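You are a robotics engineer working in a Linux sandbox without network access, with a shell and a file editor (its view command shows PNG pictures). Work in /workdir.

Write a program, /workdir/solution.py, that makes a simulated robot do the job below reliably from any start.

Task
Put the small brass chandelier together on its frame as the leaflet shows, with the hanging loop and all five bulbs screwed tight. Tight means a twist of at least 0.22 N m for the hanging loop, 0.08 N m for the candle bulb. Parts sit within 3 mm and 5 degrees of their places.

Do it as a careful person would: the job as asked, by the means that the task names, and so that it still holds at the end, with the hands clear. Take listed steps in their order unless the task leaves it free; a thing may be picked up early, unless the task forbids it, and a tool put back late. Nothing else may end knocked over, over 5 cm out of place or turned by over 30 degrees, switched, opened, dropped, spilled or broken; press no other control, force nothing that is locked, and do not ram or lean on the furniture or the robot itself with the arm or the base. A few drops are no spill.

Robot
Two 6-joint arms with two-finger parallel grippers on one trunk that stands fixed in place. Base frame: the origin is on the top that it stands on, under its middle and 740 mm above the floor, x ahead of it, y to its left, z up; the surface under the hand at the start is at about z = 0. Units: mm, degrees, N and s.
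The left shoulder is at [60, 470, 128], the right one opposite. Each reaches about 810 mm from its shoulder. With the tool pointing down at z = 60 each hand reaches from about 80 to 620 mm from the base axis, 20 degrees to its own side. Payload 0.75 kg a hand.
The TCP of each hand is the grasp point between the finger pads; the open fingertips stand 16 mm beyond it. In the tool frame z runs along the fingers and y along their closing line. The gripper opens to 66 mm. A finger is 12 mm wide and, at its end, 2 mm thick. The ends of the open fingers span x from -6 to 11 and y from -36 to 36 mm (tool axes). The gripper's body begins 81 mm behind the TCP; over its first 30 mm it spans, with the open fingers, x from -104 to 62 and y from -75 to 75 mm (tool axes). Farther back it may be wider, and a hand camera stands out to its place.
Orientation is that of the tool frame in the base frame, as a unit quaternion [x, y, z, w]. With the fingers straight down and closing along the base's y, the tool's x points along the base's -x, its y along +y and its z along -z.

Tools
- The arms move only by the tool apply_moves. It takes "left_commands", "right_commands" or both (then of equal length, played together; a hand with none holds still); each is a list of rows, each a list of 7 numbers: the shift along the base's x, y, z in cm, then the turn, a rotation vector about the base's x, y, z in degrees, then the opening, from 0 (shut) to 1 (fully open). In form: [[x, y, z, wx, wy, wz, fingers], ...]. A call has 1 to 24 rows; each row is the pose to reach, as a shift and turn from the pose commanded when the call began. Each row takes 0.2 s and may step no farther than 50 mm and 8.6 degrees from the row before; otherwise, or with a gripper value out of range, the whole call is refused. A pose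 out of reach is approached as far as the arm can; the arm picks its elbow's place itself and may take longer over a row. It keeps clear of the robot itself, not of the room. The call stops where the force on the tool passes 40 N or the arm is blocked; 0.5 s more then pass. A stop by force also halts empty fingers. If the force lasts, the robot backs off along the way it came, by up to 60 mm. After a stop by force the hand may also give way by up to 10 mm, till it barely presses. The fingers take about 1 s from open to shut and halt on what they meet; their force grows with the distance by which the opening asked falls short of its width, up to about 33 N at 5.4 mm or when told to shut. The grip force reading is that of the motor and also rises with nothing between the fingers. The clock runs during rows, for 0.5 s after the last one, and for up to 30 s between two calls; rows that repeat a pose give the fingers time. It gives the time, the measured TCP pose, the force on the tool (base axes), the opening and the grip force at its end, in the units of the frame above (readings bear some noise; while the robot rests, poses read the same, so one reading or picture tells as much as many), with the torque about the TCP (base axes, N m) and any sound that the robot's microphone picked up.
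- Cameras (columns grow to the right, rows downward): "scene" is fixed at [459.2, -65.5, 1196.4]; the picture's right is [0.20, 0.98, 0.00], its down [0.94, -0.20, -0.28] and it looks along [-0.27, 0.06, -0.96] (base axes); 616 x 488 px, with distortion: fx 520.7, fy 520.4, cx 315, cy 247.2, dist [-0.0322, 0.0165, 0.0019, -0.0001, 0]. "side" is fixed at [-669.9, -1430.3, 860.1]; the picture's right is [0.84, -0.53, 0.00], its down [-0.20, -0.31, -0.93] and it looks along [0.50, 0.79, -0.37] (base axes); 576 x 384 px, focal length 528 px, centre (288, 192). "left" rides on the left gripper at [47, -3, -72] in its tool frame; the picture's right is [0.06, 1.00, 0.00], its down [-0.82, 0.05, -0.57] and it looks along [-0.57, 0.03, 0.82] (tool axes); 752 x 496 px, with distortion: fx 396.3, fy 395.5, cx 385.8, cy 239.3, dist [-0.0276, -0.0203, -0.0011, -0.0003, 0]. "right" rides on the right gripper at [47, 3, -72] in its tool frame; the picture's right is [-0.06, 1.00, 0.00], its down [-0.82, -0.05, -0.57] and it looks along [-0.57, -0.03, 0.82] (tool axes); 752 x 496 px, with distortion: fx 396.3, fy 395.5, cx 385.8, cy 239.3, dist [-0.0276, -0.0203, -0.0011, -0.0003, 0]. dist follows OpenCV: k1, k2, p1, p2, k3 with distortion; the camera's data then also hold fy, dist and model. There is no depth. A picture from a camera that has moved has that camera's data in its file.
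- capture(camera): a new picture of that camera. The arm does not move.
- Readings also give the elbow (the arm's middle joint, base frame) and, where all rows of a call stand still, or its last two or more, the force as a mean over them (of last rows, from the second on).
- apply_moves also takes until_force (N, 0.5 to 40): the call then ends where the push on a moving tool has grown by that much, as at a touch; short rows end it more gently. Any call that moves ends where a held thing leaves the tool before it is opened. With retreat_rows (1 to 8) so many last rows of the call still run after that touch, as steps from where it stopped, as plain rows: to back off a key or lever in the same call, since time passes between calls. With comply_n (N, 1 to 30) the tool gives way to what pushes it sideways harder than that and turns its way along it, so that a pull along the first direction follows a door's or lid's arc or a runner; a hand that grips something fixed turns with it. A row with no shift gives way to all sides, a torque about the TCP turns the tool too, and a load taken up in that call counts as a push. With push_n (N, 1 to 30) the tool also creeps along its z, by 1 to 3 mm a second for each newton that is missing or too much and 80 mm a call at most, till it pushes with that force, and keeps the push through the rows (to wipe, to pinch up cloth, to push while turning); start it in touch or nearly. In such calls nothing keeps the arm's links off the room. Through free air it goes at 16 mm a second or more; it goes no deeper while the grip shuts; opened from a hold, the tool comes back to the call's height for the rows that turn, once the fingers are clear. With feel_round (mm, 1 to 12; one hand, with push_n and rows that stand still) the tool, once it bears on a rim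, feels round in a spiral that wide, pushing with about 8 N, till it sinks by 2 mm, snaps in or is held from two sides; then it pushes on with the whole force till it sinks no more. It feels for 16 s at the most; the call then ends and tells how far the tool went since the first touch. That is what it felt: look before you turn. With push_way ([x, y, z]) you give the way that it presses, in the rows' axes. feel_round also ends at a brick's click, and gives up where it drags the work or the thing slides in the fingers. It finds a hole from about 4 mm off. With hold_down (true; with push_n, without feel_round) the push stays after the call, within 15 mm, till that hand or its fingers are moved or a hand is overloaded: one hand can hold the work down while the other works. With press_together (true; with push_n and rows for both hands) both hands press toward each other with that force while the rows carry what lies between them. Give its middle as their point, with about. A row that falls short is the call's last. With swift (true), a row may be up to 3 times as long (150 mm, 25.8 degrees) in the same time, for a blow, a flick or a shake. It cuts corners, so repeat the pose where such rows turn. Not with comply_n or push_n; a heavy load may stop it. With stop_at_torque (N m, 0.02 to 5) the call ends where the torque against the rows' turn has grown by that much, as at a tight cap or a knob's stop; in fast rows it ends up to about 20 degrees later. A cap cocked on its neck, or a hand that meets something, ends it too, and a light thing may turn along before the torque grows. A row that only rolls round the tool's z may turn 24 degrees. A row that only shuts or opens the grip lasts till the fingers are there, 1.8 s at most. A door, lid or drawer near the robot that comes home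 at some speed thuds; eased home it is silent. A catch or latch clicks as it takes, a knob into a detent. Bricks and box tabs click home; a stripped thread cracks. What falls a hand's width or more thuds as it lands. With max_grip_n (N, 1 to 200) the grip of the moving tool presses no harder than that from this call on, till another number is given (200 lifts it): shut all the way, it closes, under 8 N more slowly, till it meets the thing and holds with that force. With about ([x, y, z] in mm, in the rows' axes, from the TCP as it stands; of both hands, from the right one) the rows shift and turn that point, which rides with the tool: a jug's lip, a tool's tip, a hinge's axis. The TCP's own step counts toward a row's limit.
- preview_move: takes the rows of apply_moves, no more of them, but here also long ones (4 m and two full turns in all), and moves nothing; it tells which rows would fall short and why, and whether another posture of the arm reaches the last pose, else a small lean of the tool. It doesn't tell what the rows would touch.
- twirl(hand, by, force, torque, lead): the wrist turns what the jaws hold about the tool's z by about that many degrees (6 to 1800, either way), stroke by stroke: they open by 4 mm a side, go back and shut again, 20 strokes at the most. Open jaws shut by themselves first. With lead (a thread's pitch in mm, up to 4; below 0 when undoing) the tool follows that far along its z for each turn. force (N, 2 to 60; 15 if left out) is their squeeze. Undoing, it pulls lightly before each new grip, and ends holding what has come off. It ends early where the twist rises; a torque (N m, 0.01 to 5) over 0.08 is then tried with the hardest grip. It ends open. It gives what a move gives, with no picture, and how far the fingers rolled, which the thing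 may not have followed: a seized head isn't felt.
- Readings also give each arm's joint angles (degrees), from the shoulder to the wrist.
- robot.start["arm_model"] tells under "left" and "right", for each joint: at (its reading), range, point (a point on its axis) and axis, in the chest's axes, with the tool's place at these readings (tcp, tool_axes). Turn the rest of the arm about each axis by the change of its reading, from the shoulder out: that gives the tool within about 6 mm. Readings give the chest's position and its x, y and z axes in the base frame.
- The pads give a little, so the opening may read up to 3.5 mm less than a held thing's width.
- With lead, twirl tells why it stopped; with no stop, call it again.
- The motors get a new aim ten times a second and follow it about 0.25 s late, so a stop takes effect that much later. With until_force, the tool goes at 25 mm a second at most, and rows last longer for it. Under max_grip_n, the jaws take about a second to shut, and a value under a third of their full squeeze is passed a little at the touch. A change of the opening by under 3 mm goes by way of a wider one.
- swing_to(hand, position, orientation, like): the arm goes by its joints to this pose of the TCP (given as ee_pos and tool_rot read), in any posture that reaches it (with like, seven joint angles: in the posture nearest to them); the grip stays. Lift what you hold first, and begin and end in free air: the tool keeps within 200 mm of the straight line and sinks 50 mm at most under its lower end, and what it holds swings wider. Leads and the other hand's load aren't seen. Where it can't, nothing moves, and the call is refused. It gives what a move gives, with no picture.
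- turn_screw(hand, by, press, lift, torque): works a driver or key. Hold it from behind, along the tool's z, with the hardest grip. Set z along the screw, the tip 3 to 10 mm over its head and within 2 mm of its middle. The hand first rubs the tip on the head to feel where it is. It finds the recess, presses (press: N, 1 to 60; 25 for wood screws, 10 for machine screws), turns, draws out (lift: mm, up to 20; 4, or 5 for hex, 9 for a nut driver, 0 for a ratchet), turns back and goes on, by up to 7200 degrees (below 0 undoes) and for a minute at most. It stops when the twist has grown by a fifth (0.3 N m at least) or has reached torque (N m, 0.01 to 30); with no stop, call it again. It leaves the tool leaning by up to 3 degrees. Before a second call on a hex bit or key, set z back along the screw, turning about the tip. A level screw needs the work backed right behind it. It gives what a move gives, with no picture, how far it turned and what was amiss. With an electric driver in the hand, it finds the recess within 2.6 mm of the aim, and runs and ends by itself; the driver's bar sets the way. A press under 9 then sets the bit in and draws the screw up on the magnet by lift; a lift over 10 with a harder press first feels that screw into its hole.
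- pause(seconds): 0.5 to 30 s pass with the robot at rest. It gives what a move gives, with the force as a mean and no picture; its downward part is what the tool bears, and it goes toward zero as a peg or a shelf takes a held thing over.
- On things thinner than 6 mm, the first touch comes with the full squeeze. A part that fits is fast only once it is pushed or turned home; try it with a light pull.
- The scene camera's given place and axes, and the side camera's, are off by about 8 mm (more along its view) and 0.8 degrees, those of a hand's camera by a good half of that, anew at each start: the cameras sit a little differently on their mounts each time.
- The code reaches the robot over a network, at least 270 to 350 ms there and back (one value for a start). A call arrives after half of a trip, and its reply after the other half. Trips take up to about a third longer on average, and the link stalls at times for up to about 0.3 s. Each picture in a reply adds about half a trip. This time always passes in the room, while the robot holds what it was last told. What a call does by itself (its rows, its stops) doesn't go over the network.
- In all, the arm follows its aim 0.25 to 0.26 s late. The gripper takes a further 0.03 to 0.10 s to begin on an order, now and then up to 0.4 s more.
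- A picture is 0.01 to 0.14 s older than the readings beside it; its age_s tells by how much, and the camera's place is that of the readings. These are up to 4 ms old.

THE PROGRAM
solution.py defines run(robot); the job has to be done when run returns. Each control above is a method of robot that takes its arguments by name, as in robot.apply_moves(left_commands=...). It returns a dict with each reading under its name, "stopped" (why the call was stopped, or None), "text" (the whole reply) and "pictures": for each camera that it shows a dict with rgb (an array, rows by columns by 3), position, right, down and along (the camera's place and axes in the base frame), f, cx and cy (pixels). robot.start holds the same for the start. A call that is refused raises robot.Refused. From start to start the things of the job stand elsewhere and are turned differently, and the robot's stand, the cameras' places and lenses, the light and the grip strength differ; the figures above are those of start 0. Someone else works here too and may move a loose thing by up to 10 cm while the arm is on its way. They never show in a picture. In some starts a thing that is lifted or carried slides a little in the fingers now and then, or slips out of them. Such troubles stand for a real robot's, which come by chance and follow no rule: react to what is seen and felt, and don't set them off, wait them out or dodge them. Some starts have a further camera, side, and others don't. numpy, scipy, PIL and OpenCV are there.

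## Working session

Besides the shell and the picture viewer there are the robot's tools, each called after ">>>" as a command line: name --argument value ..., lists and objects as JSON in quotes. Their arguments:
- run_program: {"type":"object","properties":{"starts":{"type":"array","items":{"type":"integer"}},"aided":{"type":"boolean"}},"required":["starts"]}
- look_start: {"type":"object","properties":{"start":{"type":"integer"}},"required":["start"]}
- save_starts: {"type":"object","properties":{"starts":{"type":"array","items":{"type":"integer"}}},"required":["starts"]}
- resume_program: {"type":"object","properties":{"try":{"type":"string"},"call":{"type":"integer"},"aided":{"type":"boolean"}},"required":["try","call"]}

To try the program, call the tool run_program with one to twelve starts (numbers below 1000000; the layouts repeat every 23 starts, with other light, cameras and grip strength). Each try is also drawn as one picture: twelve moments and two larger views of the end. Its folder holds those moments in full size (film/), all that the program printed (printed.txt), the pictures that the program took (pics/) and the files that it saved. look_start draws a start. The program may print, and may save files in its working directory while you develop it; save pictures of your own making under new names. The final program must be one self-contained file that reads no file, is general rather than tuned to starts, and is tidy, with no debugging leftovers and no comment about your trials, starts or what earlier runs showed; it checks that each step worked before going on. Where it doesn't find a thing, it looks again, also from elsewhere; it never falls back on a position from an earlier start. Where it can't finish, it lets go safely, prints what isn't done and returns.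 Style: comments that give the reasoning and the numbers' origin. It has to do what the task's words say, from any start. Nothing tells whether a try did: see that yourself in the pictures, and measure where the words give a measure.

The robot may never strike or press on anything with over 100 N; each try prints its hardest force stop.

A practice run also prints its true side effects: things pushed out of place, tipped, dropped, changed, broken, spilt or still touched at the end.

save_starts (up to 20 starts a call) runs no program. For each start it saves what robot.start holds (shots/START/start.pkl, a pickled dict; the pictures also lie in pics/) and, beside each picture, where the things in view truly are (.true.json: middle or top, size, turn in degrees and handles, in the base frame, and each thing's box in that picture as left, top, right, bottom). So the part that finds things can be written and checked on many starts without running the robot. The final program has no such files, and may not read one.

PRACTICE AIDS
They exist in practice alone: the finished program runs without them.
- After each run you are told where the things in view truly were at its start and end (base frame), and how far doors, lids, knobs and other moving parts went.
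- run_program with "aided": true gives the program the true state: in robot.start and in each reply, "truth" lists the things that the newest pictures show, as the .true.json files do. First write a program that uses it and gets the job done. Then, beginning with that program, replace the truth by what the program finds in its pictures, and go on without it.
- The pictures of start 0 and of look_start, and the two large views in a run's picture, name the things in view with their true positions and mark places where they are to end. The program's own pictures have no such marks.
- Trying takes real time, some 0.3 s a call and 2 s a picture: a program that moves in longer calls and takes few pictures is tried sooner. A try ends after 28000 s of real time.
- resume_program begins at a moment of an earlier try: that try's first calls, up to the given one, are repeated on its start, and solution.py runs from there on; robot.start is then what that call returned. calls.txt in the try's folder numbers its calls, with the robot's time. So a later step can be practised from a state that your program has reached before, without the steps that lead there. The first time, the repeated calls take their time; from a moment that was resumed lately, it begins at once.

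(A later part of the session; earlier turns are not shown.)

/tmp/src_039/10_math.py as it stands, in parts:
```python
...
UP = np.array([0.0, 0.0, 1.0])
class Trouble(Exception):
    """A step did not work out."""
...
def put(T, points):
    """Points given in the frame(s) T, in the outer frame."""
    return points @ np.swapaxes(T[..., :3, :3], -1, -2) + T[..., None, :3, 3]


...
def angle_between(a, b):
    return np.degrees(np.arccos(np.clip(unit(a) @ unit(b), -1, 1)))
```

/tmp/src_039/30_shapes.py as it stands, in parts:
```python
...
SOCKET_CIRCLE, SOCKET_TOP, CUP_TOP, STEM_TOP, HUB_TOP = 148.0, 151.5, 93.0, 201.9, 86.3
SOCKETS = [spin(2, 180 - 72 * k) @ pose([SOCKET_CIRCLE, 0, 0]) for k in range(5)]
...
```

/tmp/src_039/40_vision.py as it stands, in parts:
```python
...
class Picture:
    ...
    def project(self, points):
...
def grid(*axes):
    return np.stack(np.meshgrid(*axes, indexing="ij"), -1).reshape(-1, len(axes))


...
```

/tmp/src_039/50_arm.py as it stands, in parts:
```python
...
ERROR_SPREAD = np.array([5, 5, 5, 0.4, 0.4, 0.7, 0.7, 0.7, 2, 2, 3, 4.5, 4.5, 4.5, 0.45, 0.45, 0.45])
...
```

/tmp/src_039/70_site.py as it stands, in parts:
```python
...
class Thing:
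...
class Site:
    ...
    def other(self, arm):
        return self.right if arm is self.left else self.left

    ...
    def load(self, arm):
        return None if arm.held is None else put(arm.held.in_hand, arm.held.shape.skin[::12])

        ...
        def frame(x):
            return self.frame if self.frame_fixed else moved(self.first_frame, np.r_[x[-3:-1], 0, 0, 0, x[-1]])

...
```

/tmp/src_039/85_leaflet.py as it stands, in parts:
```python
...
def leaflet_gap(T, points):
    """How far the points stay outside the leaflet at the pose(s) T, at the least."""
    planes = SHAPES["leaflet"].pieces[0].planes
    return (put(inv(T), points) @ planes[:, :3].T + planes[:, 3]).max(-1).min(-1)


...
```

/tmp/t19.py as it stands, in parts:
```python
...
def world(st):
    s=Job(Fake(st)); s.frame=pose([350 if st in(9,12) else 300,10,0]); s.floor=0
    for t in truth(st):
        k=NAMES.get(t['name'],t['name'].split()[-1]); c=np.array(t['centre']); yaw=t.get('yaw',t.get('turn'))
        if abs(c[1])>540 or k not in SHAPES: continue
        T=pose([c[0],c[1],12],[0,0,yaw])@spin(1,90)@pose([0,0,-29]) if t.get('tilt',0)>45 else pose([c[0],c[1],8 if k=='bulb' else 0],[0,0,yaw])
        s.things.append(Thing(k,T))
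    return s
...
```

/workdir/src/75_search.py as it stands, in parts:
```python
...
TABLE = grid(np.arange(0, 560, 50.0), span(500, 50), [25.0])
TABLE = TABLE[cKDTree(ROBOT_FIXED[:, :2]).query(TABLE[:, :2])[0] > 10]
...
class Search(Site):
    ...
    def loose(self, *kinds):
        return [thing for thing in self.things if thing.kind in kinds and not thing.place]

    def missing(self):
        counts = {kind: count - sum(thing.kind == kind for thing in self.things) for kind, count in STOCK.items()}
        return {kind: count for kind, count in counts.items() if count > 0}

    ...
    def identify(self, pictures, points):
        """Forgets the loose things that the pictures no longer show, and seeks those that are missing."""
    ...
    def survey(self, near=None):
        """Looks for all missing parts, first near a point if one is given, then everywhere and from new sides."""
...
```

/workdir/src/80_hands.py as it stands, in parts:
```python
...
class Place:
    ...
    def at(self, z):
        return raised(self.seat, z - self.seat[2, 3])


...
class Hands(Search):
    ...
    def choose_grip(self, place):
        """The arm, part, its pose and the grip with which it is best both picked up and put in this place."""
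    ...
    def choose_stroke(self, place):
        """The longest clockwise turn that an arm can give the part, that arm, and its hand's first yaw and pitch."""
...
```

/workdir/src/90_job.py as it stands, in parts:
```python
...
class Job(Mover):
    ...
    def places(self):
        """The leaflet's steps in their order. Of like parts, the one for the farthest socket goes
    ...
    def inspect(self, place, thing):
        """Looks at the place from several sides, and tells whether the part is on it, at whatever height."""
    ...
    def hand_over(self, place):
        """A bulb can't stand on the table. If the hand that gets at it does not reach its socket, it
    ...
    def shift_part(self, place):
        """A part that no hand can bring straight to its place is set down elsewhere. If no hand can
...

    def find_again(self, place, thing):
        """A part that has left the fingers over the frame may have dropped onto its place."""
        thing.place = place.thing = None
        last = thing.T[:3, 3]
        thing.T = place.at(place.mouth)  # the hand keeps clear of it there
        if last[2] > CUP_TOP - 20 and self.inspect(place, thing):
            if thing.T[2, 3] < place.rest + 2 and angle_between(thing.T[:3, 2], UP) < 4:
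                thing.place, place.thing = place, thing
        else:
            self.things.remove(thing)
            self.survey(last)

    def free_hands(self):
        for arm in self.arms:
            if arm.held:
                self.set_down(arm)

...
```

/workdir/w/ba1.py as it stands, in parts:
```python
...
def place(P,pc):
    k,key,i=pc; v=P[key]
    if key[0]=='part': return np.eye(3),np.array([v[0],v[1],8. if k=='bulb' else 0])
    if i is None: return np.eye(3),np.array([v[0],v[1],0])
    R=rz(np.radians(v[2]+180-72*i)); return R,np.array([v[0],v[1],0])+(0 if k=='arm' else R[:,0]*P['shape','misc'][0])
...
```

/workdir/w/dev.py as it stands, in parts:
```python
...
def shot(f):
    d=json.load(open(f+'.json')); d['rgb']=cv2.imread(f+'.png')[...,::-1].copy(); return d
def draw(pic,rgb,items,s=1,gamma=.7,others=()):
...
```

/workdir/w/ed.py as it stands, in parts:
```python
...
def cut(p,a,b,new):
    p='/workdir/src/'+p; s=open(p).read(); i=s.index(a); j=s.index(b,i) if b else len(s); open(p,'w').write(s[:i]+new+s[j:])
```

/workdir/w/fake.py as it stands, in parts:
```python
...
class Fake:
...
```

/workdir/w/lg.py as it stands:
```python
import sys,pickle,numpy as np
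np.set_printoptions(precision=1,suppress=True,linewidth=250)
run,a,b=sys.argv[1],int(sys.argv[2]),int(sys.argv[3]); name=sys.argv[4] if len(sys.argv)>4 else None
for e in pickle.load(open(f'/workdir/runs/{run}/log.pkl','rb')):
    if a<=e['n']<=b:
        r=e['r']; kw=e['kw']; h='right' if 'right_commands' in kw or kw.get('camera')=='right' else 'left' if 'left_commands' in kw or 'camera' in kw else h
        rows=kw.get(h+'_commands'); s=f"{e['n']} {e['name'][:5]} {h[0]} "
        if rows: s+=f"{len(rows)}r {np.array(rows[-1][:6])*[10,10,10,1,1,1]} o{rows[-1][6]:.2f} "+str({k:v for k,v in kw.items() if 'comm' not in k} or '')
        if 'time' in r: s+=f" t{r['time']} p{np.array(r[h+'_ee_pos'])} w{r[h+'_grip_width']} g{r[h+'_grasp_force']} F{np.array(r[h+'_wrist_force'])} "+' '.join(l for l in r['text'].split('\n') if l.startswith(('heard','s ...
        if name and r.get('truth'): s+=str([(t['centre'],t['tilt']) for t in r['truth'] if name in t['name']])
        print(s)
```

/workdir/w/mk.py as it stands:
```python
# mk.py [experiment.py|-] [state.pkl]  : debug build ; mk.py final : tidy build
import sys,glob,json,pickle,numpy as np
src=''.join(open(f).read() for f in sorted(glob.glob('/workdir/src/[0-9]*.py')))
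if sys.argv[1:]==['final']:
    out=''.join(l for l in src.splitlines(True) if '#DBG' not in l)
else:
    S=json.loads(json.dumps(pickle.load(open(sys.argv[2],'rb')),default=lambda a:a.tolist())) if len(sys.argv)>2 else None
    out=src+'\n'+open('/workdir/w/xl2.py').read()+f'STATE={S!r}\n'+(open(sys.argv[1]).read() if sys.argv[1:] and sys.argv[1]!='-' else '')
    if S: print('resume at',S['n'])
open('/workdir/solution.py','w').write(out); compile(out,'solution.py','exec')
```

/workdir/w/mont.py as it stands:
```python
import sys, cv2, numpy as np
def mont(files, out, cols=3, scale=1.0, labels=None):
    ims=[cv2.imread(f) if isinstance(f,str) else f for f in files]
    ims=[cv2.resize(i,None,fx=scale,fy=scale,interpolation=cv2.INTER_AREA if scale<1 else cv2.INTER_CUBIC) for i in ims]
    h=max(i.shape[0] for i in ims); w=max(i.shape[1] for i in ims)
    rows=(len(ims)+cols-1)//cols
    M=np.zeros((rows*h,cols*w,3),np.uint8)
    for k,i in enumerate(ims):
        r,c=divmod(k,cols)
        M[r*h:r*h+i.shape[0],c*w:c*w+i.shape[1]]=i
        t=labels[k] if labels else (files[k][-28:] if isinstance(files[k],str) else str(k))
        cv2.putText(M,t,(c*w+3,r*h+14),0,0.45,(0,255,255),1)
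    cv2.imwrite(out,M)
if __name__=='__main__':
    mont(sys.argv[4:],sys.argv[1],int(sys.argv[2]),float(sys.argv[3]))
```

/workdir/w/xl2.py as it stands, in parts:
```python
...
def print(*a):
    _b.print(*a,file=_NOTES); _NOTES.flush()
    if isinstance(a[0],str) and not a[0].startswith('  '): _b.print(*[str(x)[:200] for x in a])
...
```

```bash
cd /workdir; export OMP_NUM_THREADS=1; python3 - <<'E'
import sys; sys.path.insert(0,'w')
from ed import *
cut('90_job.py','    def find_again(','    def free_hands','''    def find_again(self, place, thing):
        """A part that has left the fingers over the frame may have dropped onto the nearest place for it."""
        thing.place = place.thing = None
        last = thing.T[:3, 3]
        near = min((other for other in self.steps if other.kind == thing.kind and not other.done),
                   key=lambda other: np.linalg.norm(other.seat[:3, 3] - last))
        thing.T = near.at(near.mouth)  # the hand keeps clear of it there
        if last[2] > CUP_TOP - 20 and self.inspect(near, thing):
            if near is place and thing.T[2, 3] < place.rest + 2 and angle_between(thing.T[:3, 2], UP) < 4:
                thing.place, place.thing = place, thing
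        else:
            self.things.remove(thing)
            self.survey(last)

''')
E
cat /tmp/t30.py; python3 -c "
import pickle
D=pickle.load(open('/tmp/ds_039_start7001.pkl','rb'))
for d in D: print(d['tag'],d['n'],len(d['pics']),len(d['things']))"
```

```text
import sys; sys.path.insert(0,'/workdir/w')
from dev import *
D=pickle.load(open('/tmp/ds_036_start7007.pkl','rb'))[-1]
P=[];R=[]
for p in D['pics']:
    s=shot(p['file'][:-4]); q=Picture(s); q.T=p['T']; q.free=p['free'].astype(np.float32); P.append(q); R.append(s['rgb'])
sh=SHAPES['leaflet']; T=pose([469.2,-249.8,0],[0,0,-102.4]); oth=[(FRAME,D['frame'])]
print([t for t in D['truth'] or [] if t['name']=='leaflet'],D['frame'][:3,3])
for spread in ([20,20,1,.3,.3,4],[20,20,5,2,2,4]):
    f=Fit(P,sh,T,T,spread,(8,6,4),oth); print(between(T,f.T),f.seen,f.share)
f=Fit(P,sh,T,T,[20,20,1,.3,.3,4],(8,6,4),oth); ims=[]
for q,r,p in zip(P,R,D['pics']):
    g=Fit([q],sh,f.T,f.T,[.01]*6,(4,),oth); h=Fit([q],sh,f.T,f.T,[5,5,5,1,1,1],(8,6,4),oth)
    print(p['hand'],g.seen,round(g.share,2),round(h.share,2),between(f.T,h.T))
    if g.seen>50: ims.append(cv2.resize(draw(q,r,[(sh,f.T)],1,others=oth),(752,496)))
ims=ims[:6]
while len(ims)%2: ims.append(0*ims[0])
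cv2.imwrite('/tmp/a.png',np.vstack([np.hstack(ims[i:i+2]) for i in range(0,len(ims),2)]))
leaflet 27 11 0
identify 57 14 1
identify 535 5 14
identify 550 12 14
identify 580 26 14
```

```bash
cd /workdir; export OMP_NUM_THREADS=1; cat > /tmp/t51.py <<'E'
import sys; sys.path.insert(0,'/tmp')
from t19 import *
for D in pickle.load(open('/tmp/ds_039_start7001.pkl','rb'))[2:4]:
    s=Job(Fake(9)); s.frame=D['frame']
    for k,T,pl in D['things']: t=Thing(k,T); t.place=pl or None; s.things.append(t)
    P=[];R=[]
    for p in D['pics']:
        sh=shot(p['file'][:-4]); q=Picture(sh); q.T=p['T']; q.free=p['free'].astype(np.float32); q.robot=p['robot']; P.append(q); R.append(sh['rgb'])
    pts=TABLE[np.linalg.norm((TABLE-[324,-288,0])[:,:2],axis=1)<150]
    t0=time.time(); s.identify(P,pts); print(s.missing(),time.time()-t0)
ims=[draw(q,r,[(t.shape,t.T) for t in s.loose('bulb')],1) for q,r in zip(P,R)][:4]
cv2.imwrite('/tmp/a.png',np.vstack([np.hstack(ims[i:i+2]) for i in range(0,len(ims),2)]))
E
python3 /tmp/t51.py
```

```text
   found bulb [ 300.8  -279.88   38.49] up 0.06 score 0.47 309 0.95
{} 38.23117184638977
   found bulb [ 300.89 -279.76   38.56] up 0.05 score 0.51 517 0.93
{} 101.17443060874939
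```

View /tmp/a.png

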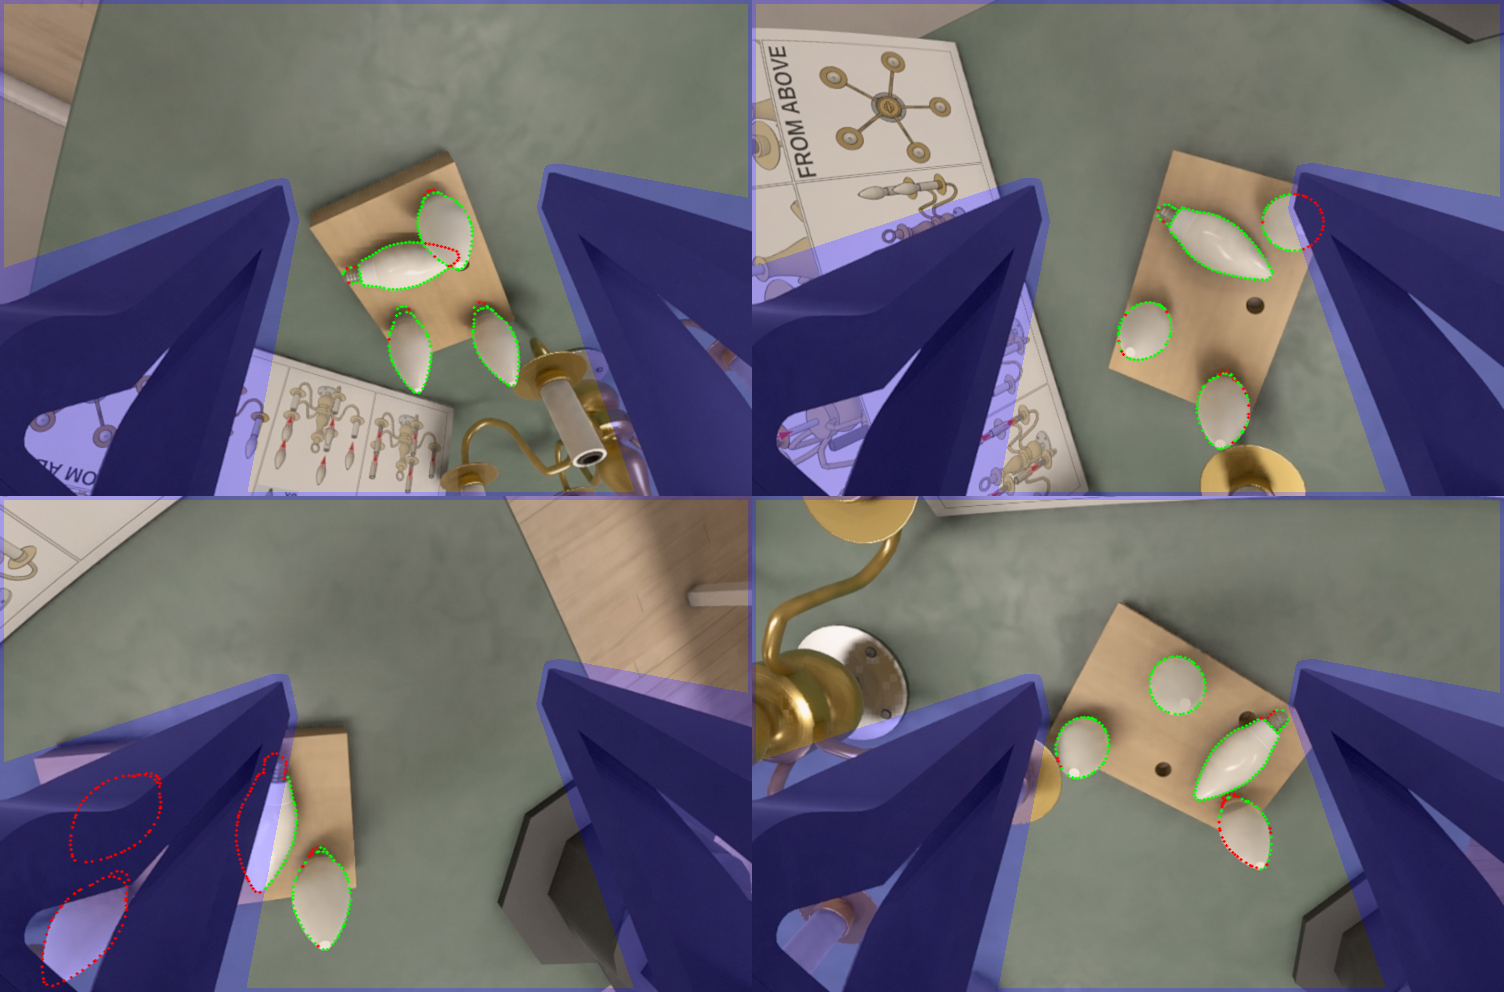

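```bash
cd /workdir; export OMP_NUM_THREADS=1; cat > /tmp/t52.py <<'E'
import sys; sys.path.insert(0,'/tmp')
import os; os.environ['V']='0'
from t19 import *
rng=np.random.default_rng(int(sys.argv[1]))
for st in map(int,sys.argv[2:]):
    s=world(st); s.steps=s.places(); out=[]
    if s.missing(): print(st,'missing',s.missing()); continue
    s.things=[t for t in s.things if t.kind!='leaflet' or leaflet_gap(t.T,put(s.frame@np.array(SOCKETS),grid([0],[0],np.arange(CUP_TOP,260,20))).reshape(-1,3))>22]
    for a in s.arms: a.error=rng.normal(size=17)*ERROR_SPREAD*.8
    def pick(place,arm,thing,T,how,grip): s.th=thing; thing.T=T
    def put_on(arm,place): s.th.T=place.at(place.rest); s.th.place=place; place.thing=s.th
    def sd(arm): s.th.T=s.th.spare_spot
    s.pick=pick; s.put_on=put_on; s.set_down=sd; s.spot=lambda *a:True
    t0=time.time()
    try:
      for pl in s.steps:
        tag=''
        for k in range(5):
            w=s.choose_grip(pl)
            if w: break
            if s.hand_over(pl): tag+='H'
            else: s.shift_part(pl); tag+='S'
        else: raise Trouble('loops')
        s.pick(pl,*w); s.put_on(w[0],pl); pl.done=True
        if pl.thread: tag+=f'/{s.choose_stroke(pl)[0]:.0f}'
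        s.th.T=pl.seat
        out.append(w[0].hand[0]+tag)
    except Trouble as e: out.append('!!!! '+str(e))
    print(st,*out,round(time.time()-t0),flush=True)
E
(timeout 560 python3 /tmp/t52.py 1 9 12 0 1 2 3 4 5 6 7 8 > /tmp/o1 2>&1 &); timeout 560 python3 /tmp/t52.py 2 9 12 10 11 13 14 15 16 17 18 19 20 21 22 > /tmp/o2 2>&1; sleep 5; cat /tmp/o1 /tmp/o2
```

```text
9 l l l/158 r l l l l l/142 r/338 r/150 r/330 r/330 44
12 l l l/142 l l l l l lH/142 r/338 r/150 r/330 r/330 80
0 l l l/165 r l l l l r/172 r/330 r/158 r/330 r/330 73
1 l l l/172 r l l l l r/180 r/330 r/172 r/330 r/330 85
2 l l lS/180 l l l l l l/188 l/330 r/158 r/330 r/330 88
3 l l l/172 r l l l l r/180 r/330 r/158 r/315 r/338 71
4 l l l/158 l l l l l r/165 r/330 r/158 r/330 r/330 65
9 l l l/158 r l l l l l/142 r/330 r/150 r/330 r/330 47
12 l l l/142 l l l l l lH/142 r/330 r/150 r/338 r/330 77
10 l l l/158 r l l l l r/210 r/330 r/158 r/322 r/330 78
11 l l l/158 l l l l l r/180 r/330 r/158 r/315 r/330 84
13 l l l/158 r l l l l l/210 r/330 r/158 r/315 r/330 78
14 l l l/158 l l l l l r/180 r/338 r/150 r/315 r/330 64
15 l l l/165 r l l l l l/180 l/338 r/172 r/330 r/330 71
16 l l l/158 l l l l l r/180 r/330 r/172 r/330 r/330 53
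```

```bash
cd /workdir; pkill -f t52.py; python3 w/mk.py; python3 -c "
print([(n,n%23) for n in (20019,20022,20012,20002,20013,20007)])"
```

```text
[(20019, 9), (20022, 12), (20012, 2), (20002, 15), (20013, 3), (20007, 20)]
```

>>> run_program --starts '[20019,20022,20012,20002,20013,20007]'

```text
start 20019: the program ran to its end; ended at 836 s after 206 calls; force stops 0; side effects: none; picture: runs/041_start20019/film.png
truly, at the start (base frame, mm): brass column middle [260.0, 141.0, 41.0], turned -56.0 degrees; brass crown middle [473.0, 241.0, 12.0], turned -74.0 degrees; candle sleeve middle [213.0, 428.0, 29.0], turned -86.0 degrees; candle sleeve middle [132.0, 328.0, 29.0], turned -95.0 degrees; candle sleeve middle [167.0, 205.0, 29.0], turned -111.0 degrees; candle sleeve middle [215.0, 321.0, 29.0], turned -102.0 degrees; candle sleeve middle [207.0, 269.0, 29.0], turned -107.0 degrees; hanging loop middle [266.0, 457.0, 27.0], turned -84.0 degrees; candle bulb middle [313.0, -173.0, 52.0], turned -121.0 degrees; candle bulb middle [279.0, -229.0, 52.0], turned -121.0 degrees; candle bulb middle [245.0, -285.0, 52.0], turned -121.0 degrees; candle bulb middle [352.0, -235.0, 52.0], turned -121.0 degrees; candle bulb middle [318.0, -291.0, 52.0], turned -121.0 degrees; bulb holder middle [307.0, -246.0, 11.0], turned -121.0 degrees; leaflet middle [563.0, -288.0, 133.0], turned -89.0 degrees
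truly, at the end (base frame, mm): brass column middle [287.0, 97.0, 32.0], turned -73.0 degrees; brass crown middle [473.0, 241.0, 12.0], turned -74.0 degrees; candle sleeve middle [213.0, 428.0, 29.0], turned -86.0 degrees; candle sleeve middle [132.0, 328.0, 29.0], turned -95.0 degrees; candle sleeve middle [167.0, 205.0, 29.0], turned -111.0 degrees; candle sleeve middle [215.0, 321.0, 29.0], turned -102.0 degrees; candle sleeve middle [207.0, 269.0, 29.0], turned -107.0 degrees; hanging loop middle [266.0, 457.0, 27.0], turned -84.0 degrees; candle bulb middle [313.0, -173.0, 52.0], turned -121.0 degrees; candle bulb middle [279.0, -229.0, 52.0], turned -121.0 degrees; candle bulb middle [245.0, -285.0, 52.0], turned -121.0 degrees; candle bulb middle [352.0, -235.0, 52.0], turned -121.0 degrees; candle bulb middle [318.0, -291.0, 52.0], turned -121.0 degrees; bulb holder middle [307.0, -246.0, 11.0], turned -121.0 degrees; leaflet middle [563.0, -288.0, 133.0], turned -89.0 degrees; tall side middle [320.0, 724.0, 51.0], turned 0.0 degrees
column: the column is not where it was
Stopped: not found: column. Not done: column, crown, hanging loop, sleeve 1, sleeve 2, sleeve 3, sleeve 4, sleeve 5, bulb 1, bulb 2, bulb 3, bulb 4, bulb 5
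cpu 1975 calls 206

start 20022: the program ran to its end; ended at 2090 s after 832 calls; force stops 0; side effects: none; picture: runs/041_start20022/film.png
truly, at the start (base frame, mm): brass column middle [355.0, 242.0, 41.0], turned -99.0 degrees; brass crown middle [470.0, 293.0, 12.0], turned -80.0 degrees; candle sleeve middle [184.0, 364.0, 29.0], turned 120.0 degrees; candle sleeve middle [132.0, 306.0, 29.0], turned -104.0 degrees; candle sleeve middle [240.0, 322.0, 29.0], turned -117.0 degrees; candle sleeve middle [189.0, 293.0, 29.0], turned -118.0 degrees; candle sleeve middle [285.0, 224.0, 29.0], turned -58.0 degrees; hanging loop middle [336.0, 340.0, 27.0], turned -76.0 degrees; candle bulb middle [299.0, -314.0, 52.0], turned -52.0 degrees; candle bulb middle [340.0, -366.0, 52.0], turned -52.0 degrees; candle bulb middle [381.0, -418.0, 52.0], turned -52.0 degrees; candle bulb middle [371.0, -299.0, 52.0], turned -52.0 degrees; candle bulb middle [412.0, -351.0, 52.0], turned -52.0 degrees; bulb holder middle [366.0, -346.0, 11.0], turned -52.0 degrees; leaflet middle [594.0, -196.0, 133.0], turned -91.0 degrees
truly, at the end (base frame, mm): brass column middle [350.0, 10.0, 127.0], turned 48.0 degrees; brass crown middle [350.0, 10.0, 180.0], turned 69.0 degrees; candle sleeve middle [304.0, 151.0, 123.0], turned -36.0 degrees; candle sleeve middle [469.0, 97.0, 123.0], turned 163.0 degrees; candle sleeve middle [305.0, -131.0, 123.0], turned -48.0 degrees; candle sleeve middle [202.0, 10.0, 123.0], turned -89.0 degrees; candle sleeve middle [469.0, -77.0, 123.0], turned 4.0 degrees; hanging loop middle [350.0, 10.0, 219.0], turned -70.0 degrees; candle bulb middle [470.0, 97.0, 182.0], turned 112.0 degrees; candle bulb middle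 [470.0, -77.0, 182.0], turned 48.0 degrees; candle bulb middle [304.0, 151.0, 182.0], turned -3.0 degrees; candle bulb middle [202.0, 10.0, 182.0], turned 136.0 degrees; candle bulb middle [304.0, -131.0, 182.0], turned 103.0 degrees; bulb holder middle [366.0, -346.0, 11.0], turned -52.0 degrees; tall side middle [320.0, 724.0, 51.0], turned 0.0 degrees
crown: the crown is not where it was
crown: a part had to be set down elsewhere first
crown: the crown is not where it was
bulb 1: a part had to be set down elsewhere first
The chandelier is put together.
cpu 474 calls 832

start 20012: the program ran to its end; ended at 1906 s after 749 calls; force stops 0; side effects: none; picture: runs/041_start20012/film.png
truly, at the start (base frame, mm): brass column middle [420.0, 221.0, 41.0], turned -114.0 degrees; brass crown middle [333.0, 336.0, 12.0], turned -95.0 degrees; candle sleeve middle [124.0, 280.0, 29.0], turned -120.0 degrees; candle sleeve middle [110.0, 231.0, 29.0], turned -100.0 degrees; candle sleeve middle [186.0, 273.0, 29.0], turned -109.0 degrees; candle sleeve middle [324.0, 270.0, 29.0], turned -86.0 degrees; candle sleeve middle [255.0, 297.0, 29.0], turned -129.0 degrees; hanging loop middle [187.0, 468.0, 27.0], turned -93.0 degrees; candle bulb middle [74.0, -140.0, 52.0], turned -80.0 degrees; candle bulb middle [86.0, -205.0, 52.0], turned -80.0 degrees; candle bulb middle [97.0, -270.0, 52.0], turned -80.0 degrees; candle bulb middle [145.0, -161.0, 52.0], turned -80.0 degrees; candle bulb middle [156.0, -226.0, 52.0], turned -80.0 degrees; bulb holder middle [118.0, -200.0, 11.0], turned -80.0 degrees; leaflet middle [526.0, -257.0, 133.0], turned -96.0 degrees
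truly, at the end (base frame, mm): brass column middle [300.0, 10.0, 127.0], turned 21.0 degrees; brass crown middle [300.0, 10.0, 180.0], turned -139.0 degrees; candle sleeve middle [254.0, 151.0, 123.0], turned 33.0 degrees; candle sleeve middle [420.0, 97.0, 123.0], turned -124.0 degrees; candle sleeve middle [152.0, 10.0, 123.0], turned -71.0 degrees; candle sleeve middle [420.0, -76.0, 123.0], turned -53.0 degrees; candle sleeve middle [254.0, -131.0, 123.0], turned -29.0 degrees; hanging loop middle [300.0, 10.0, 219.0], turned -72.0 degrees; candle bulb middle [420.0, 97.0, 182.0], turned -22.0 degrees; candle bulb middle [254.0, -131.0, 182.0], turned 150.0 degrees; candle bulb middle [152.0, 10.0, 182.0], turned -146.0 degrees; candle bulb middle [254.0, 151.0, 182.0], turned -62.0 degrees; candle bulb middle [420.0, -77.0, 182.0], turned 169.0 degrees; bulb holder middle [118.0, -200.0, 11.0], turned -80.0 degrees; leaflet middle [526.0, -257.0, 133.0], turned -96.0 degrees; tall side middle [270.0, 724.0, 51.0], turned 0.0 degrees
hanging loop: a part had to be set down elsewhere first
The chandelier is put together.
cpu 420 calls 749

start 20002: the program ran to its end; ended at 2025 s after 762 calls; force stops 0; side effects: none; picture: runs/041_start20002/film.png
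truly, at the start (base frame, mm): brass column middle [253.0, 203.0, 41.0], turned -89.0 degrees; brass crown middle [362.0, 287.0, 12.0], turned -102.0 degrees; candle sleeve middle [38.0, 347.0, 29.0], turned -53.0 degrees; candle sleeve middle [77.0, 209.0, 29.0], turned -119.0 degrees; candle sleeve middle [306.0, 134.0, 29.0], turned -66.0 degrees; candle sleeve middle [246.0, 362.0, 29.0], turned -89.0 degrees; candle sleeve middle [294.0, 306.0, 29.0], turned -107.0 degrees; hanging loop middle [249.0, 420.0, 27.0], turned -76.0 degrees; candle bulb middle [65.0, -173.0, 52.0], turned -64.0 degrees; candle bulb middle [94.0, -232.0, 52.0], turned -64.0 degrees; candle bulb middle [124.0, -291.0, 52.0], turned -64.0 degrees; candle bulb middle [139.0, -173.0, 52.0], turned -64.0 degrees; candle bulb middle [168.0, -232.0, 52.0], turned -64.0 degrees; leaflet middle [457.0, -236.0, 133.0], turned -77.0 degrees
truly, at the end (base frame, mm): brass column middle [300.0, 10.0, 127.0], turned -1.0 degrees; brass crown middle [300.0, 10.0, 180.0], turned -107.0 degrees; candle sleeve middle [255.0, 150.0, 123.0], turned -125.0 degrees; candle sleeve middle [420.0, -76.0, 123.0], turned -132.0 degrees; candle sleeve middle [153.0, 10.0, 123.0], turned -7.0 degrees; candle sleeve middle [420.0, 98.0, 123.0], turned -1.0 degrees; candle sleeve middle [254.0, -130.0, 123.0], turned -4.0 degrees; hanging loop middle [300.0, 10.0, 219.0], turned 118.0 degrees; candle bulb middle [420.0, 97.0, 182.0], turned -5.0 degrees; candle bulb middle [254.0, -131.0, 182.0], turned 165.0 degrees; candle bulb middle [420.0, -77.0, 182.0], turned 50.0 degrees; candle bulb middle [254.0, 151.0, 182.0], turned -54.0 degrees; candle bulb middle [152.0, 10.0, 182.0], turned -165.0 degrees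; leaflet middle [474.0, -242.0, 133.0], turned -102.0 degrees; bulb holder middle [124.0, -218.0, 11.0], turned -64.0 degrees; tall side middle [270.0, 724.0, 51.0], turned 0.0 degrees
The chandelier is put together.
cpu 529 calls 762

start 20013: the program ran to its end; ended at 1921 s after 759 calls; force stops 0; side effects: none; picture: runs/041_start20013/film.png
truly, at the start (base frame, mm): brass column middle [322.0, 169.0, 41.0], turned -76.0 degrees; brass crown middle [413.0, 252.0, 12.0], turned -84.0 degrees; candle sleeve middle [248.0, 440.0, 29.0], turned -61.0 degrees; candle sleeve middle [106.0, 275.0, 29.0], turned -83.0 degrees; candle sleeve middle [87.0, 135.0, 29.0], turned -128.0 degrees; candle sleeve middle [316.0, 333.0, 29.0], turned -98.0 degrees; candle sleeve middle [228.0, 238.0, 29.0], turned -60.0 degrees; hanging loop middle [305.0, 461.0, 27.0], turned -60.0 degrees; candle bulb middle [306.0, -157.0, 52.0], turned -100.0 degrees; candle bulb middle [295.0, -222.0, 52.0], turned -100.0 degrees; candle bulb middle [283.0, -287.0, 52.0], turned -100.0 degrees; candle bulb middle [365.0, -201.0, 52.0], turned -100.0 degrees; candle bulb middle [354.0, -266.0, 52.0], turned -100.0 degrees; bulb holder middle [327.0, -228.0, 11.0], turned -100.0 degrees; leaflet middle [541.0, -288.0, 133.0], turned -87.0 degrees
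truly, at the end (base frame, mm): brass column middle [300.0, 11.0, 127.0], turned -37.0 degrees; brass crown middle [300.0, 10.0, 180.0], turned -127.0 degrees; candle sleeve middle [420.0, 96.0, 123.0], turned -54.0 degrees; candle sleeve middle [152.0, 9.0, 123.0], turned -38.0 degrees; candle sleeve middle [420.0, -76.0, 123.0], turned -133.0 degrees; candle sleeve middle [254.0, 152.0, 123.0], turned 47.0 degrees; candle sleeve middle [254.0, -131.0, 123.0], turned 57.0 degrees; hanging loop middle [300.0, 10.0, 219.0], turned -177.0 degrees; candle bulb middle [254.0, -131.0, 182.0], turned -177.0 degrees; candle bulb middle [152.0, 10.0, 182.0], turned -91.0 degrees; candle bulb middle [420.0, 97.0, 182.0], turned -110.0 degrees; candle bulb middle [420.0, -77.0, 182.0], turned 43.0 degrees; candle bulb middle [254.0, 151.0, 182.0], turned -67.0 degrees; bulb holder middle [327.0, -228.0, 11.0], turned -100.0 degrees; leaflet middle [541.0, -288.0, 133.0], turned -87.0 degrees; tall side middle [270.0, 724.0, 51.0], turned 0.0 degrees
The chandelier is put together.
cpu 421 calls 759

start 20007: the program ran to its end; ended at 1834 s after 723 calls; force stops 0; side effects: none; picture: runs/041_start20007/film.png
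truly, at the start (base frame, mm): brass column middle [364.0, 227.0, 41.0], turned -69.0 degrees; brass crown middle [383.0, 383.0, 12.0], turned -69.0 degrees; candle sleeve middle [119.0, 358.0, 29.0], turned -71.0 degrees; candle sleeve middle [252.0, 226.0, 29.0], turned -94.0 degrees; candle sleeve middle [76.0, 144.0, 29.0], turned -86.0 degrees; candle sleeve middle [189.0, 349.0, 29.0], turned -74.0 degrees; candle sleeve middle [198.0, 287.0, 29.0], turned -97.0 degrees; hanging loop middle [231.0, 438.0, 27.0], turned -51.0 degrees; candle bulb middle [201.0, -158.0, 52.0], turned -128.0 degrees; candle bulb middle [160.0, -210.0, 52.0], turned -128.0 degrees; candle bulb middle [119.0, -262.0, 52.0], turned -128.0 degrees; candle bulb middle [232.0, -225.0, 52.0], turned -128.0 degrees; candle bulb middle [191.0, -277.0, 52.0], turned -128.0 degrees; leaflet middle [536.0, -260.0, 133.0], turned -98.0 degrees; bulb holder middle [186.0, -230.0, 11.0], turned -128.0 degrees
truly, at the end (base frame, mm): brass column middle [300.0, 10.0, 127.0], turned -32.0 degrees; brass crown middle [300.0, 9.0, 180.0], turned 131.0 degrees; candle sleeve middle [254.0, 151.0, 123.0], turned -167.0 degrees; candle sleeve middle [420.0, 96.0, 123.0], turned -22.0 degrees; candle sleeve middle [420.0, -77.0, 123.0], turned -131.0 degrees; candle sleeve middle [151.0, 10.0, 123.0], turned -59.0 degrees; candle sleeve middle [255.0, -131.0, 123.0], turned -160.0 degrees; hanging loop middle [300.0, 10.0, 219.0], turned 173.0 degrees; candle bulb middle [420.0, -77.0, 182.0], turned -90.0 degrees; candle bulb middle [152.0, 10.0, 182.0], turned 134.0 degrees; candle bulb middle [254.0, -131.0, 182.0], turned 93.0 degrees; candle bulb middle [420.0, 97.0, 182.0], turned 170.0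 degrees; candle bulb middle [254.0, 151.0, 182.0], turned -155.0 degrees; bulb holder middle [185.0, -231.0, 11.0], turned -128.0 degrees; leaflet middle [536.0, -260.0, 133.0], turned -98.0 degrees; tall side middle [270.0, 724.0, 51.0], turned 0.0 degrees
sleeve 5: the left hand does not get to the sleeve
The chandelier is put together.
cpu 414 calls 723
```

```bash
cd /workdir; awk '/GRIP/{f=1} f' runs/041_start20019/notes.txt | cut -c1-190; echo; grep -B8 -A8 "sleeve 5: the left" runs/041_start20007/notes.txt | cut -c1-200; awk '/GRIP crown/{f=1} /DONE crown/{f=0} f' runs/041_start20022/notes.txt | cut -c1-190; ls runs/041_start20019/pics | tail -5
```

```text
59 GRIP column left [261.7 144.6  -0.2] up 1.0 pitch 40.0 depth 6.0 score 41.96 
62  spot [ 0.4 -0.4 -0.2 -0.1 -0.1 -0. ] 198 0.9 [k0]
64  spot [-0.2  0.2  0.2 -0.   0.1 -0. ] 252 0.83 [k1]
68  shut 46.3 [-0.1  0.5  0.1 -0.1  0.1 -0.1] 
70  held [-0.2  0.2  0.2 -0.  -0.1] 227 0.82 est tilt 0.06 [k2]
  STOP 71 stopped in row 10 (left hand): the held thing left the tool; the commanded pose is now the measured one
  TEXT 71 heard: thud
column: the column is not where it was
82  inspect [ 0.2  0.1  6.5  0.1 -0.1 -0. ] 4 530 0.17 
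Stopped: not found: column. Not done: column, crown, hanging loop, sleeve 1, sleeve 2, sleeve 3, sleeve 4, sleeve 5, bulb 1, bulb 2, bulb 3, bulb 4, bulb 5
cpu 1975 calls 206

305    home [  1.2   2.1 -59.3] tilt [-0.6 -0.6] F [-0.1  3.4 10.7] w 23.0 
309  spot [-0.9 -0.5 -0.7 -0.1  0.2  0. ] 147 0.88 [k43]
309 DONE sleeve 4 [  -0.9   -0.5   -0.7   -0.4   -0.1 -164.7] 
309 GRIP sleeve 5 left [121.  356.5  -0. ] up 1.0 pitch -15.0 depth 6.0 score 25.86 
312  spot [-0.5  0.  -1.9  0.   0.   0. ] 95 0.89 [k44]
  TEXT 313 left hand out of reach, approached as far as the arm can: row 6 (row 6: the arm would meet the robot's body; short by 9.0 mm and 0.0 degrees)
315  spot [ 0.2 -0.1  0.2 -0.3 -0.1 -0. ] 182 0.72 [k45]
  TEXT 316 left hand out of reach, approached as far as the arm can: row 1 (row 1: the arm would meet the robot's body; short by 11.0 mm and 0.0 degrees)
sleeve 5: the left hand does not get to the sleeve
318 GRIP sleeve 5 left [120.6 356.4  -1.8] up 1.0 pitch -40.0 depth 6.0 score 20.96 
321  spot [-0.3  0.6 -0.5  0.4  0.   0. ] 133 0.95 [k46]
323  spot [0.1 0.1 0.2 0.  0.1 0. ] 159 0.78 [k47]
327  shut 23.2 [-0.1  0.   0.5  0.4  0.5  0.1] 
329  held [ 0.3 -0.1  0.4  0.  -0. ] 99 0.95 est tilt 0.26 [k48]
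331  held [-0.2  0.1  0.1  0.  -0. ] 96 0.76 est tilt 0.13 [k49]
331  local [ 0.1  0.1 -0.3 -0.  -0.  -0.1] 241 0.97 [k50]
333    over [-0.2 -0.4  7.1] tilt [-0.1  0. ] F [ 0.1 -1.6  0.7] w 22.9 
83 GRIP crown left [468.1 294.2  -0.2] up 1.0 pitch 35.0 depth 6.0 score 35.39 
86  spot [-0.8  0.2  0.8  0.4 -0.2 -0. ] 102 0.93 [k6]
88  spot [-0.5 -0.4 -0.1 -0.3  0.6  0.1] 178 0.9 [k7]
94  shut 48.8 [ 0.5  0.   0.8 -0.3 -0.1 -0.5] 
96  held [-0.2 -0.1 -0.1  0.  -0.1] 149 0.91 est tilt 0.31 [k8]
  STOP 97 stopped in row 15 (left hand): the held thing left the tool; the commanded pose is now the measured one
  TEXT 97 heard: thud
crown: the crown is not where it was
108  inspect [-0.2 -0.1 -0.2  0.   0.1 -0. ] 4 306 0.32 
124 gone sleeve [282.6 225.4  -0. ] 263 0.08 
124 found sleeve [272.8 227.9  28.6] up 1.0 score 0.55 258 0.67 
124 found crown [312.  222.8  11.2] up -1.0 score 0.65 563 0.72 
124 SHIFT left [312.  222.8  23. ] up -1.0 pitch 170.0 to [120.  150.   23.6] [ 0.  0. -1.] 16.93 
127  spot [ 0.  -0.1  0.8  0.4 -0.4 -0. ] 276 0.88 [k9]
129  spot [ 0.1 -0.3  0.4 -0.2 -0.  -0. ] 383 0.78 [k10]
133  shut 48.8 [ 0.   0.1  0.7  0.3  0.2 -0.2] 
135  held [ 0.5  0.1  0.1 -0.   0.4] 310 0.77 est tilt 179.72 [k11]
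  STOP 139 stopped in row 7 (left hand): the force on the tool changed by as much as was asked; the commanded pose now lies on the row's line, as far along as the tool got
140  set down [-0.2 -0.9  0.3  0.3 -0.1  0. ] [-0.5  1.1 -0.6] 48.7 
144  spot [-0.3 -0.6  1.1  0.2  0.1  0. ] 273 0.77 [k12]
crown: a part had to be set down elsewhere first
144 SHIFT left [119.7 149.4  24.7] up -1.0 pitch -130.0 to [169.8 204.1  24.7] [0.9 0.5 0.1] 101.44 
147  spot [-1.5 -0.5 -1.  -0.1 -0.2 -0. ] 200 0.92 [k13]
149  spot [ 1.2  0.2 -0.7  0.   0.2  0. ] 262 0.85 [k14]
152  shut 52.1 [-0.1 -0.8  0.1 -0.2 -0.2 -0.4] 
154  held [ 0.7 -0.7 -0.3 -0.1 -0. ] 229 0.88 est tilt 179.12 [k15]
160  set down [-0.  -0.8 -0.1  0.1 -0.1 -0.3] [-2.2  1.6  9.4] 52.1 
164  spot [-7.3 -2.9 -0.6 -0.   0.  -1.5] 173 0.19 [k16]
crown: the crown is not where it was
177 found crown [152.  194.7  11.6] up 1.0 score 0.71 311 0.85 
177 GRIP crown left [152.  194.7  -0.2] up 1.0 pitch 35.0 depth 6.0 score 35.35 
180  spot [-0.5  0.3 -0.1 -0.1 -0.5 -0. ] 123 0.87 [k17]
182  spot [-0.4  0.1 -0.   0.1  0.5 -0. ] 186 0.96 [k18]
186  shut 52.6 [ 0.3  0.7  0.1 -0.2 -0.3 -0. ] 
188  held [-0.3  0.9  0.2  0.1 -0.1] 155 0.96 est tilt 0.39 [k19]
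190  held [ 0.2  0.   0.1 -0.  -0. ] 156 0.88 est tilt 0.27 [k20]
190  local [ 0.1 -0.3 -0.1 -0.  -0.   0. ] 187 0.9 [k21]
191    over [0.4 0.1 5.5] tilt [ 0.1 -0.3] F [ 1.4 -1.8  0.7] w 52.5 
192    down [  0.1   0.5 -10. ] tilt [ 0.4 -0.6] F [ 2.5 -2.9  0.8] w 52.5 
193    home [  0.1   0.3 -34.2] tilt [ 0.1 -0.1] F [ 2.9 -1.6  2.8] w 52.5 
197  spot [-0.  -0.2 -0.3 -0.3  0.   0. ] 114 0.77 [k22]
240_right.png
242_right.json
242_right.png
244_right.json
244_right.png
```

View /workdir/runs/041_start20019/film.png

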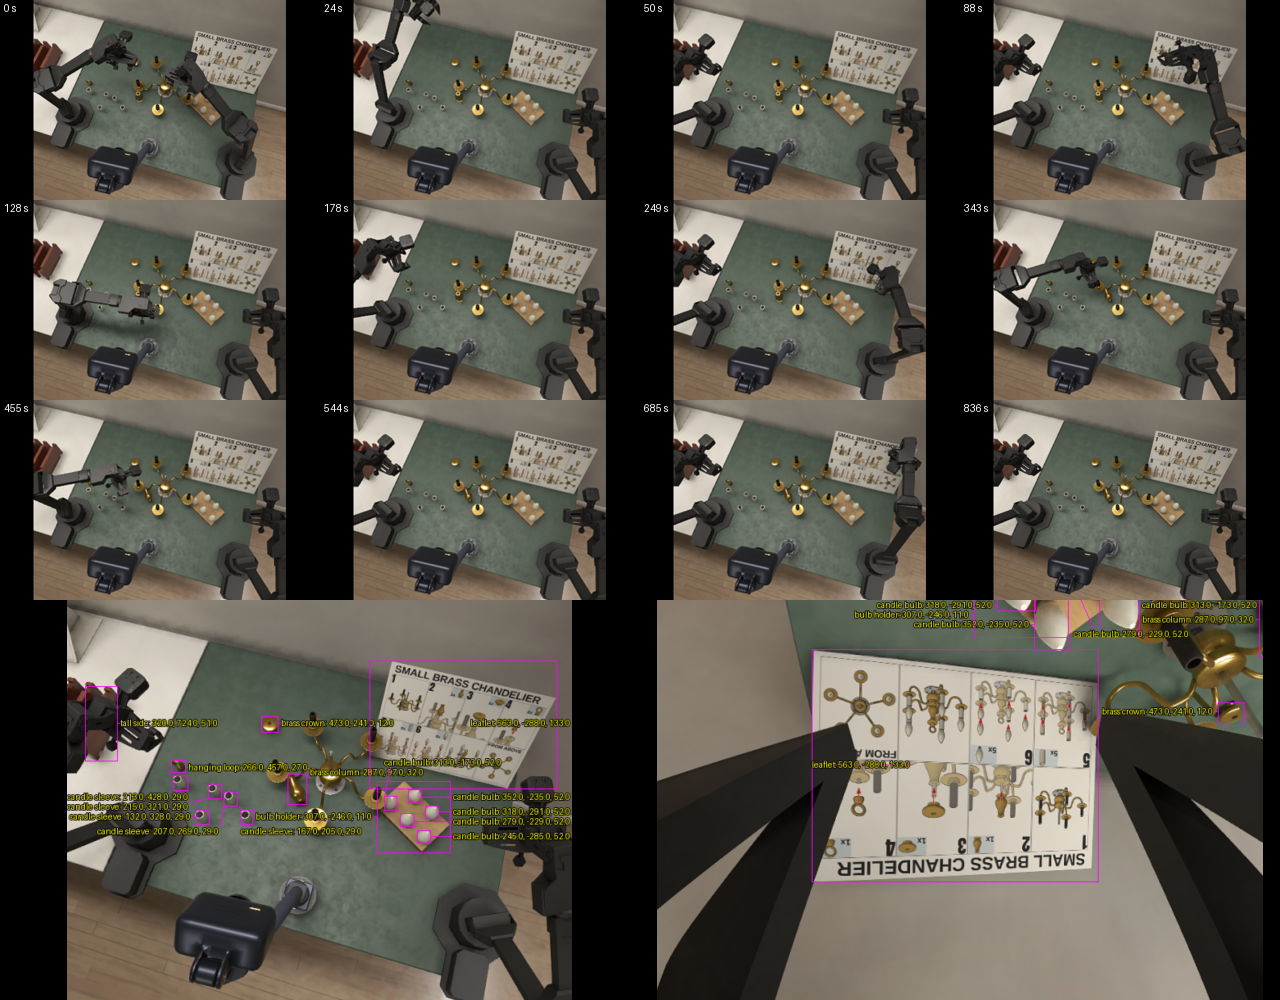

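```bash
cd /workdir; export OMP_NUM_THREADS=1; python3 w/lg.py 041_start20019 69 73 | cut -c1-250; cat > /tmp/t53.py <<'E'
import sys; sys.path.insert(0,'/workdir/w')
from dev import *
run,x,y,z,first=sys.argv[1],*map(float,sys.argv[2:6])
ims=[]
for f in sorted(glob.glob(f'/workdir/runs/{run}/pics/*.png')):
    if int(os.path.basename(f).split('_')[0])<first: continue
    s=shot(f[:-4]); p=Picture(s); u=p.project(np.array([[x,y,z]]))[0]; d=np.linalg.norm(p.eye-[x,y,z])
    if 60<u[0]<690 and 60<u[1]<436 and (np.array([x,y,z])-p.eye)@p.T[:3,2]>0 and d<420:
        r=int(90/d*396); im=cv2.getRectSubPix(s['rgb'][...,::-1].copy(),(2*r,2*r),tuple(map(float,u))); im=cv2.resize(im,(320,320),interpolation=cv2.INTER_CUBIC)
        cv2.putText(im,os.path.basename(f)[:5],(3,15),0,.5,(0,255,255)); ims.append(im)
ims=ims[:15]
while len(ims)%5: ims.append(0*ims[0])
cv2.imwrite('/tmp/a.png',np.vstack([np.hstack(ims[i:i+5]) for i in range(0,len(ims),5)]))
E
python3 /tmp/t53.py 041_start20019 287 97 32 84
```

```text
69 apply l 5r [-16.5  -3.8  53.7  -0.8  -0.1  -0.3] o0.00  t297.3 p[238.8 142.2  81.2] w46.3 g32.4 F[ 1.1 -0.7 -3.8] 
70 captu l 
71 apply l 10r [ 107.1 -128.9  175.1    0.2   -0.2    7.9] o0.00  t302.6 p[331.7  34.4 267.4] w0.0 g23.5 F[ 1.6 -3.5  1.5] heard: thud stopped in row 10 (left hand): the held thing left the tool; the commanded pos
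72 pause l  t304.4 p[331.5  35.5 265.9] w0.0 g23.5 F[ 0.9 -4.3  1.2] 
73 apply l 12r [-104.2  365.3   63.2    5.    14.2  -19.9] o0.00  t307.6 p[225.7 402.4 344.3] w0.0 g23.6 F[ 0.9 -0.8  1.2] 
```

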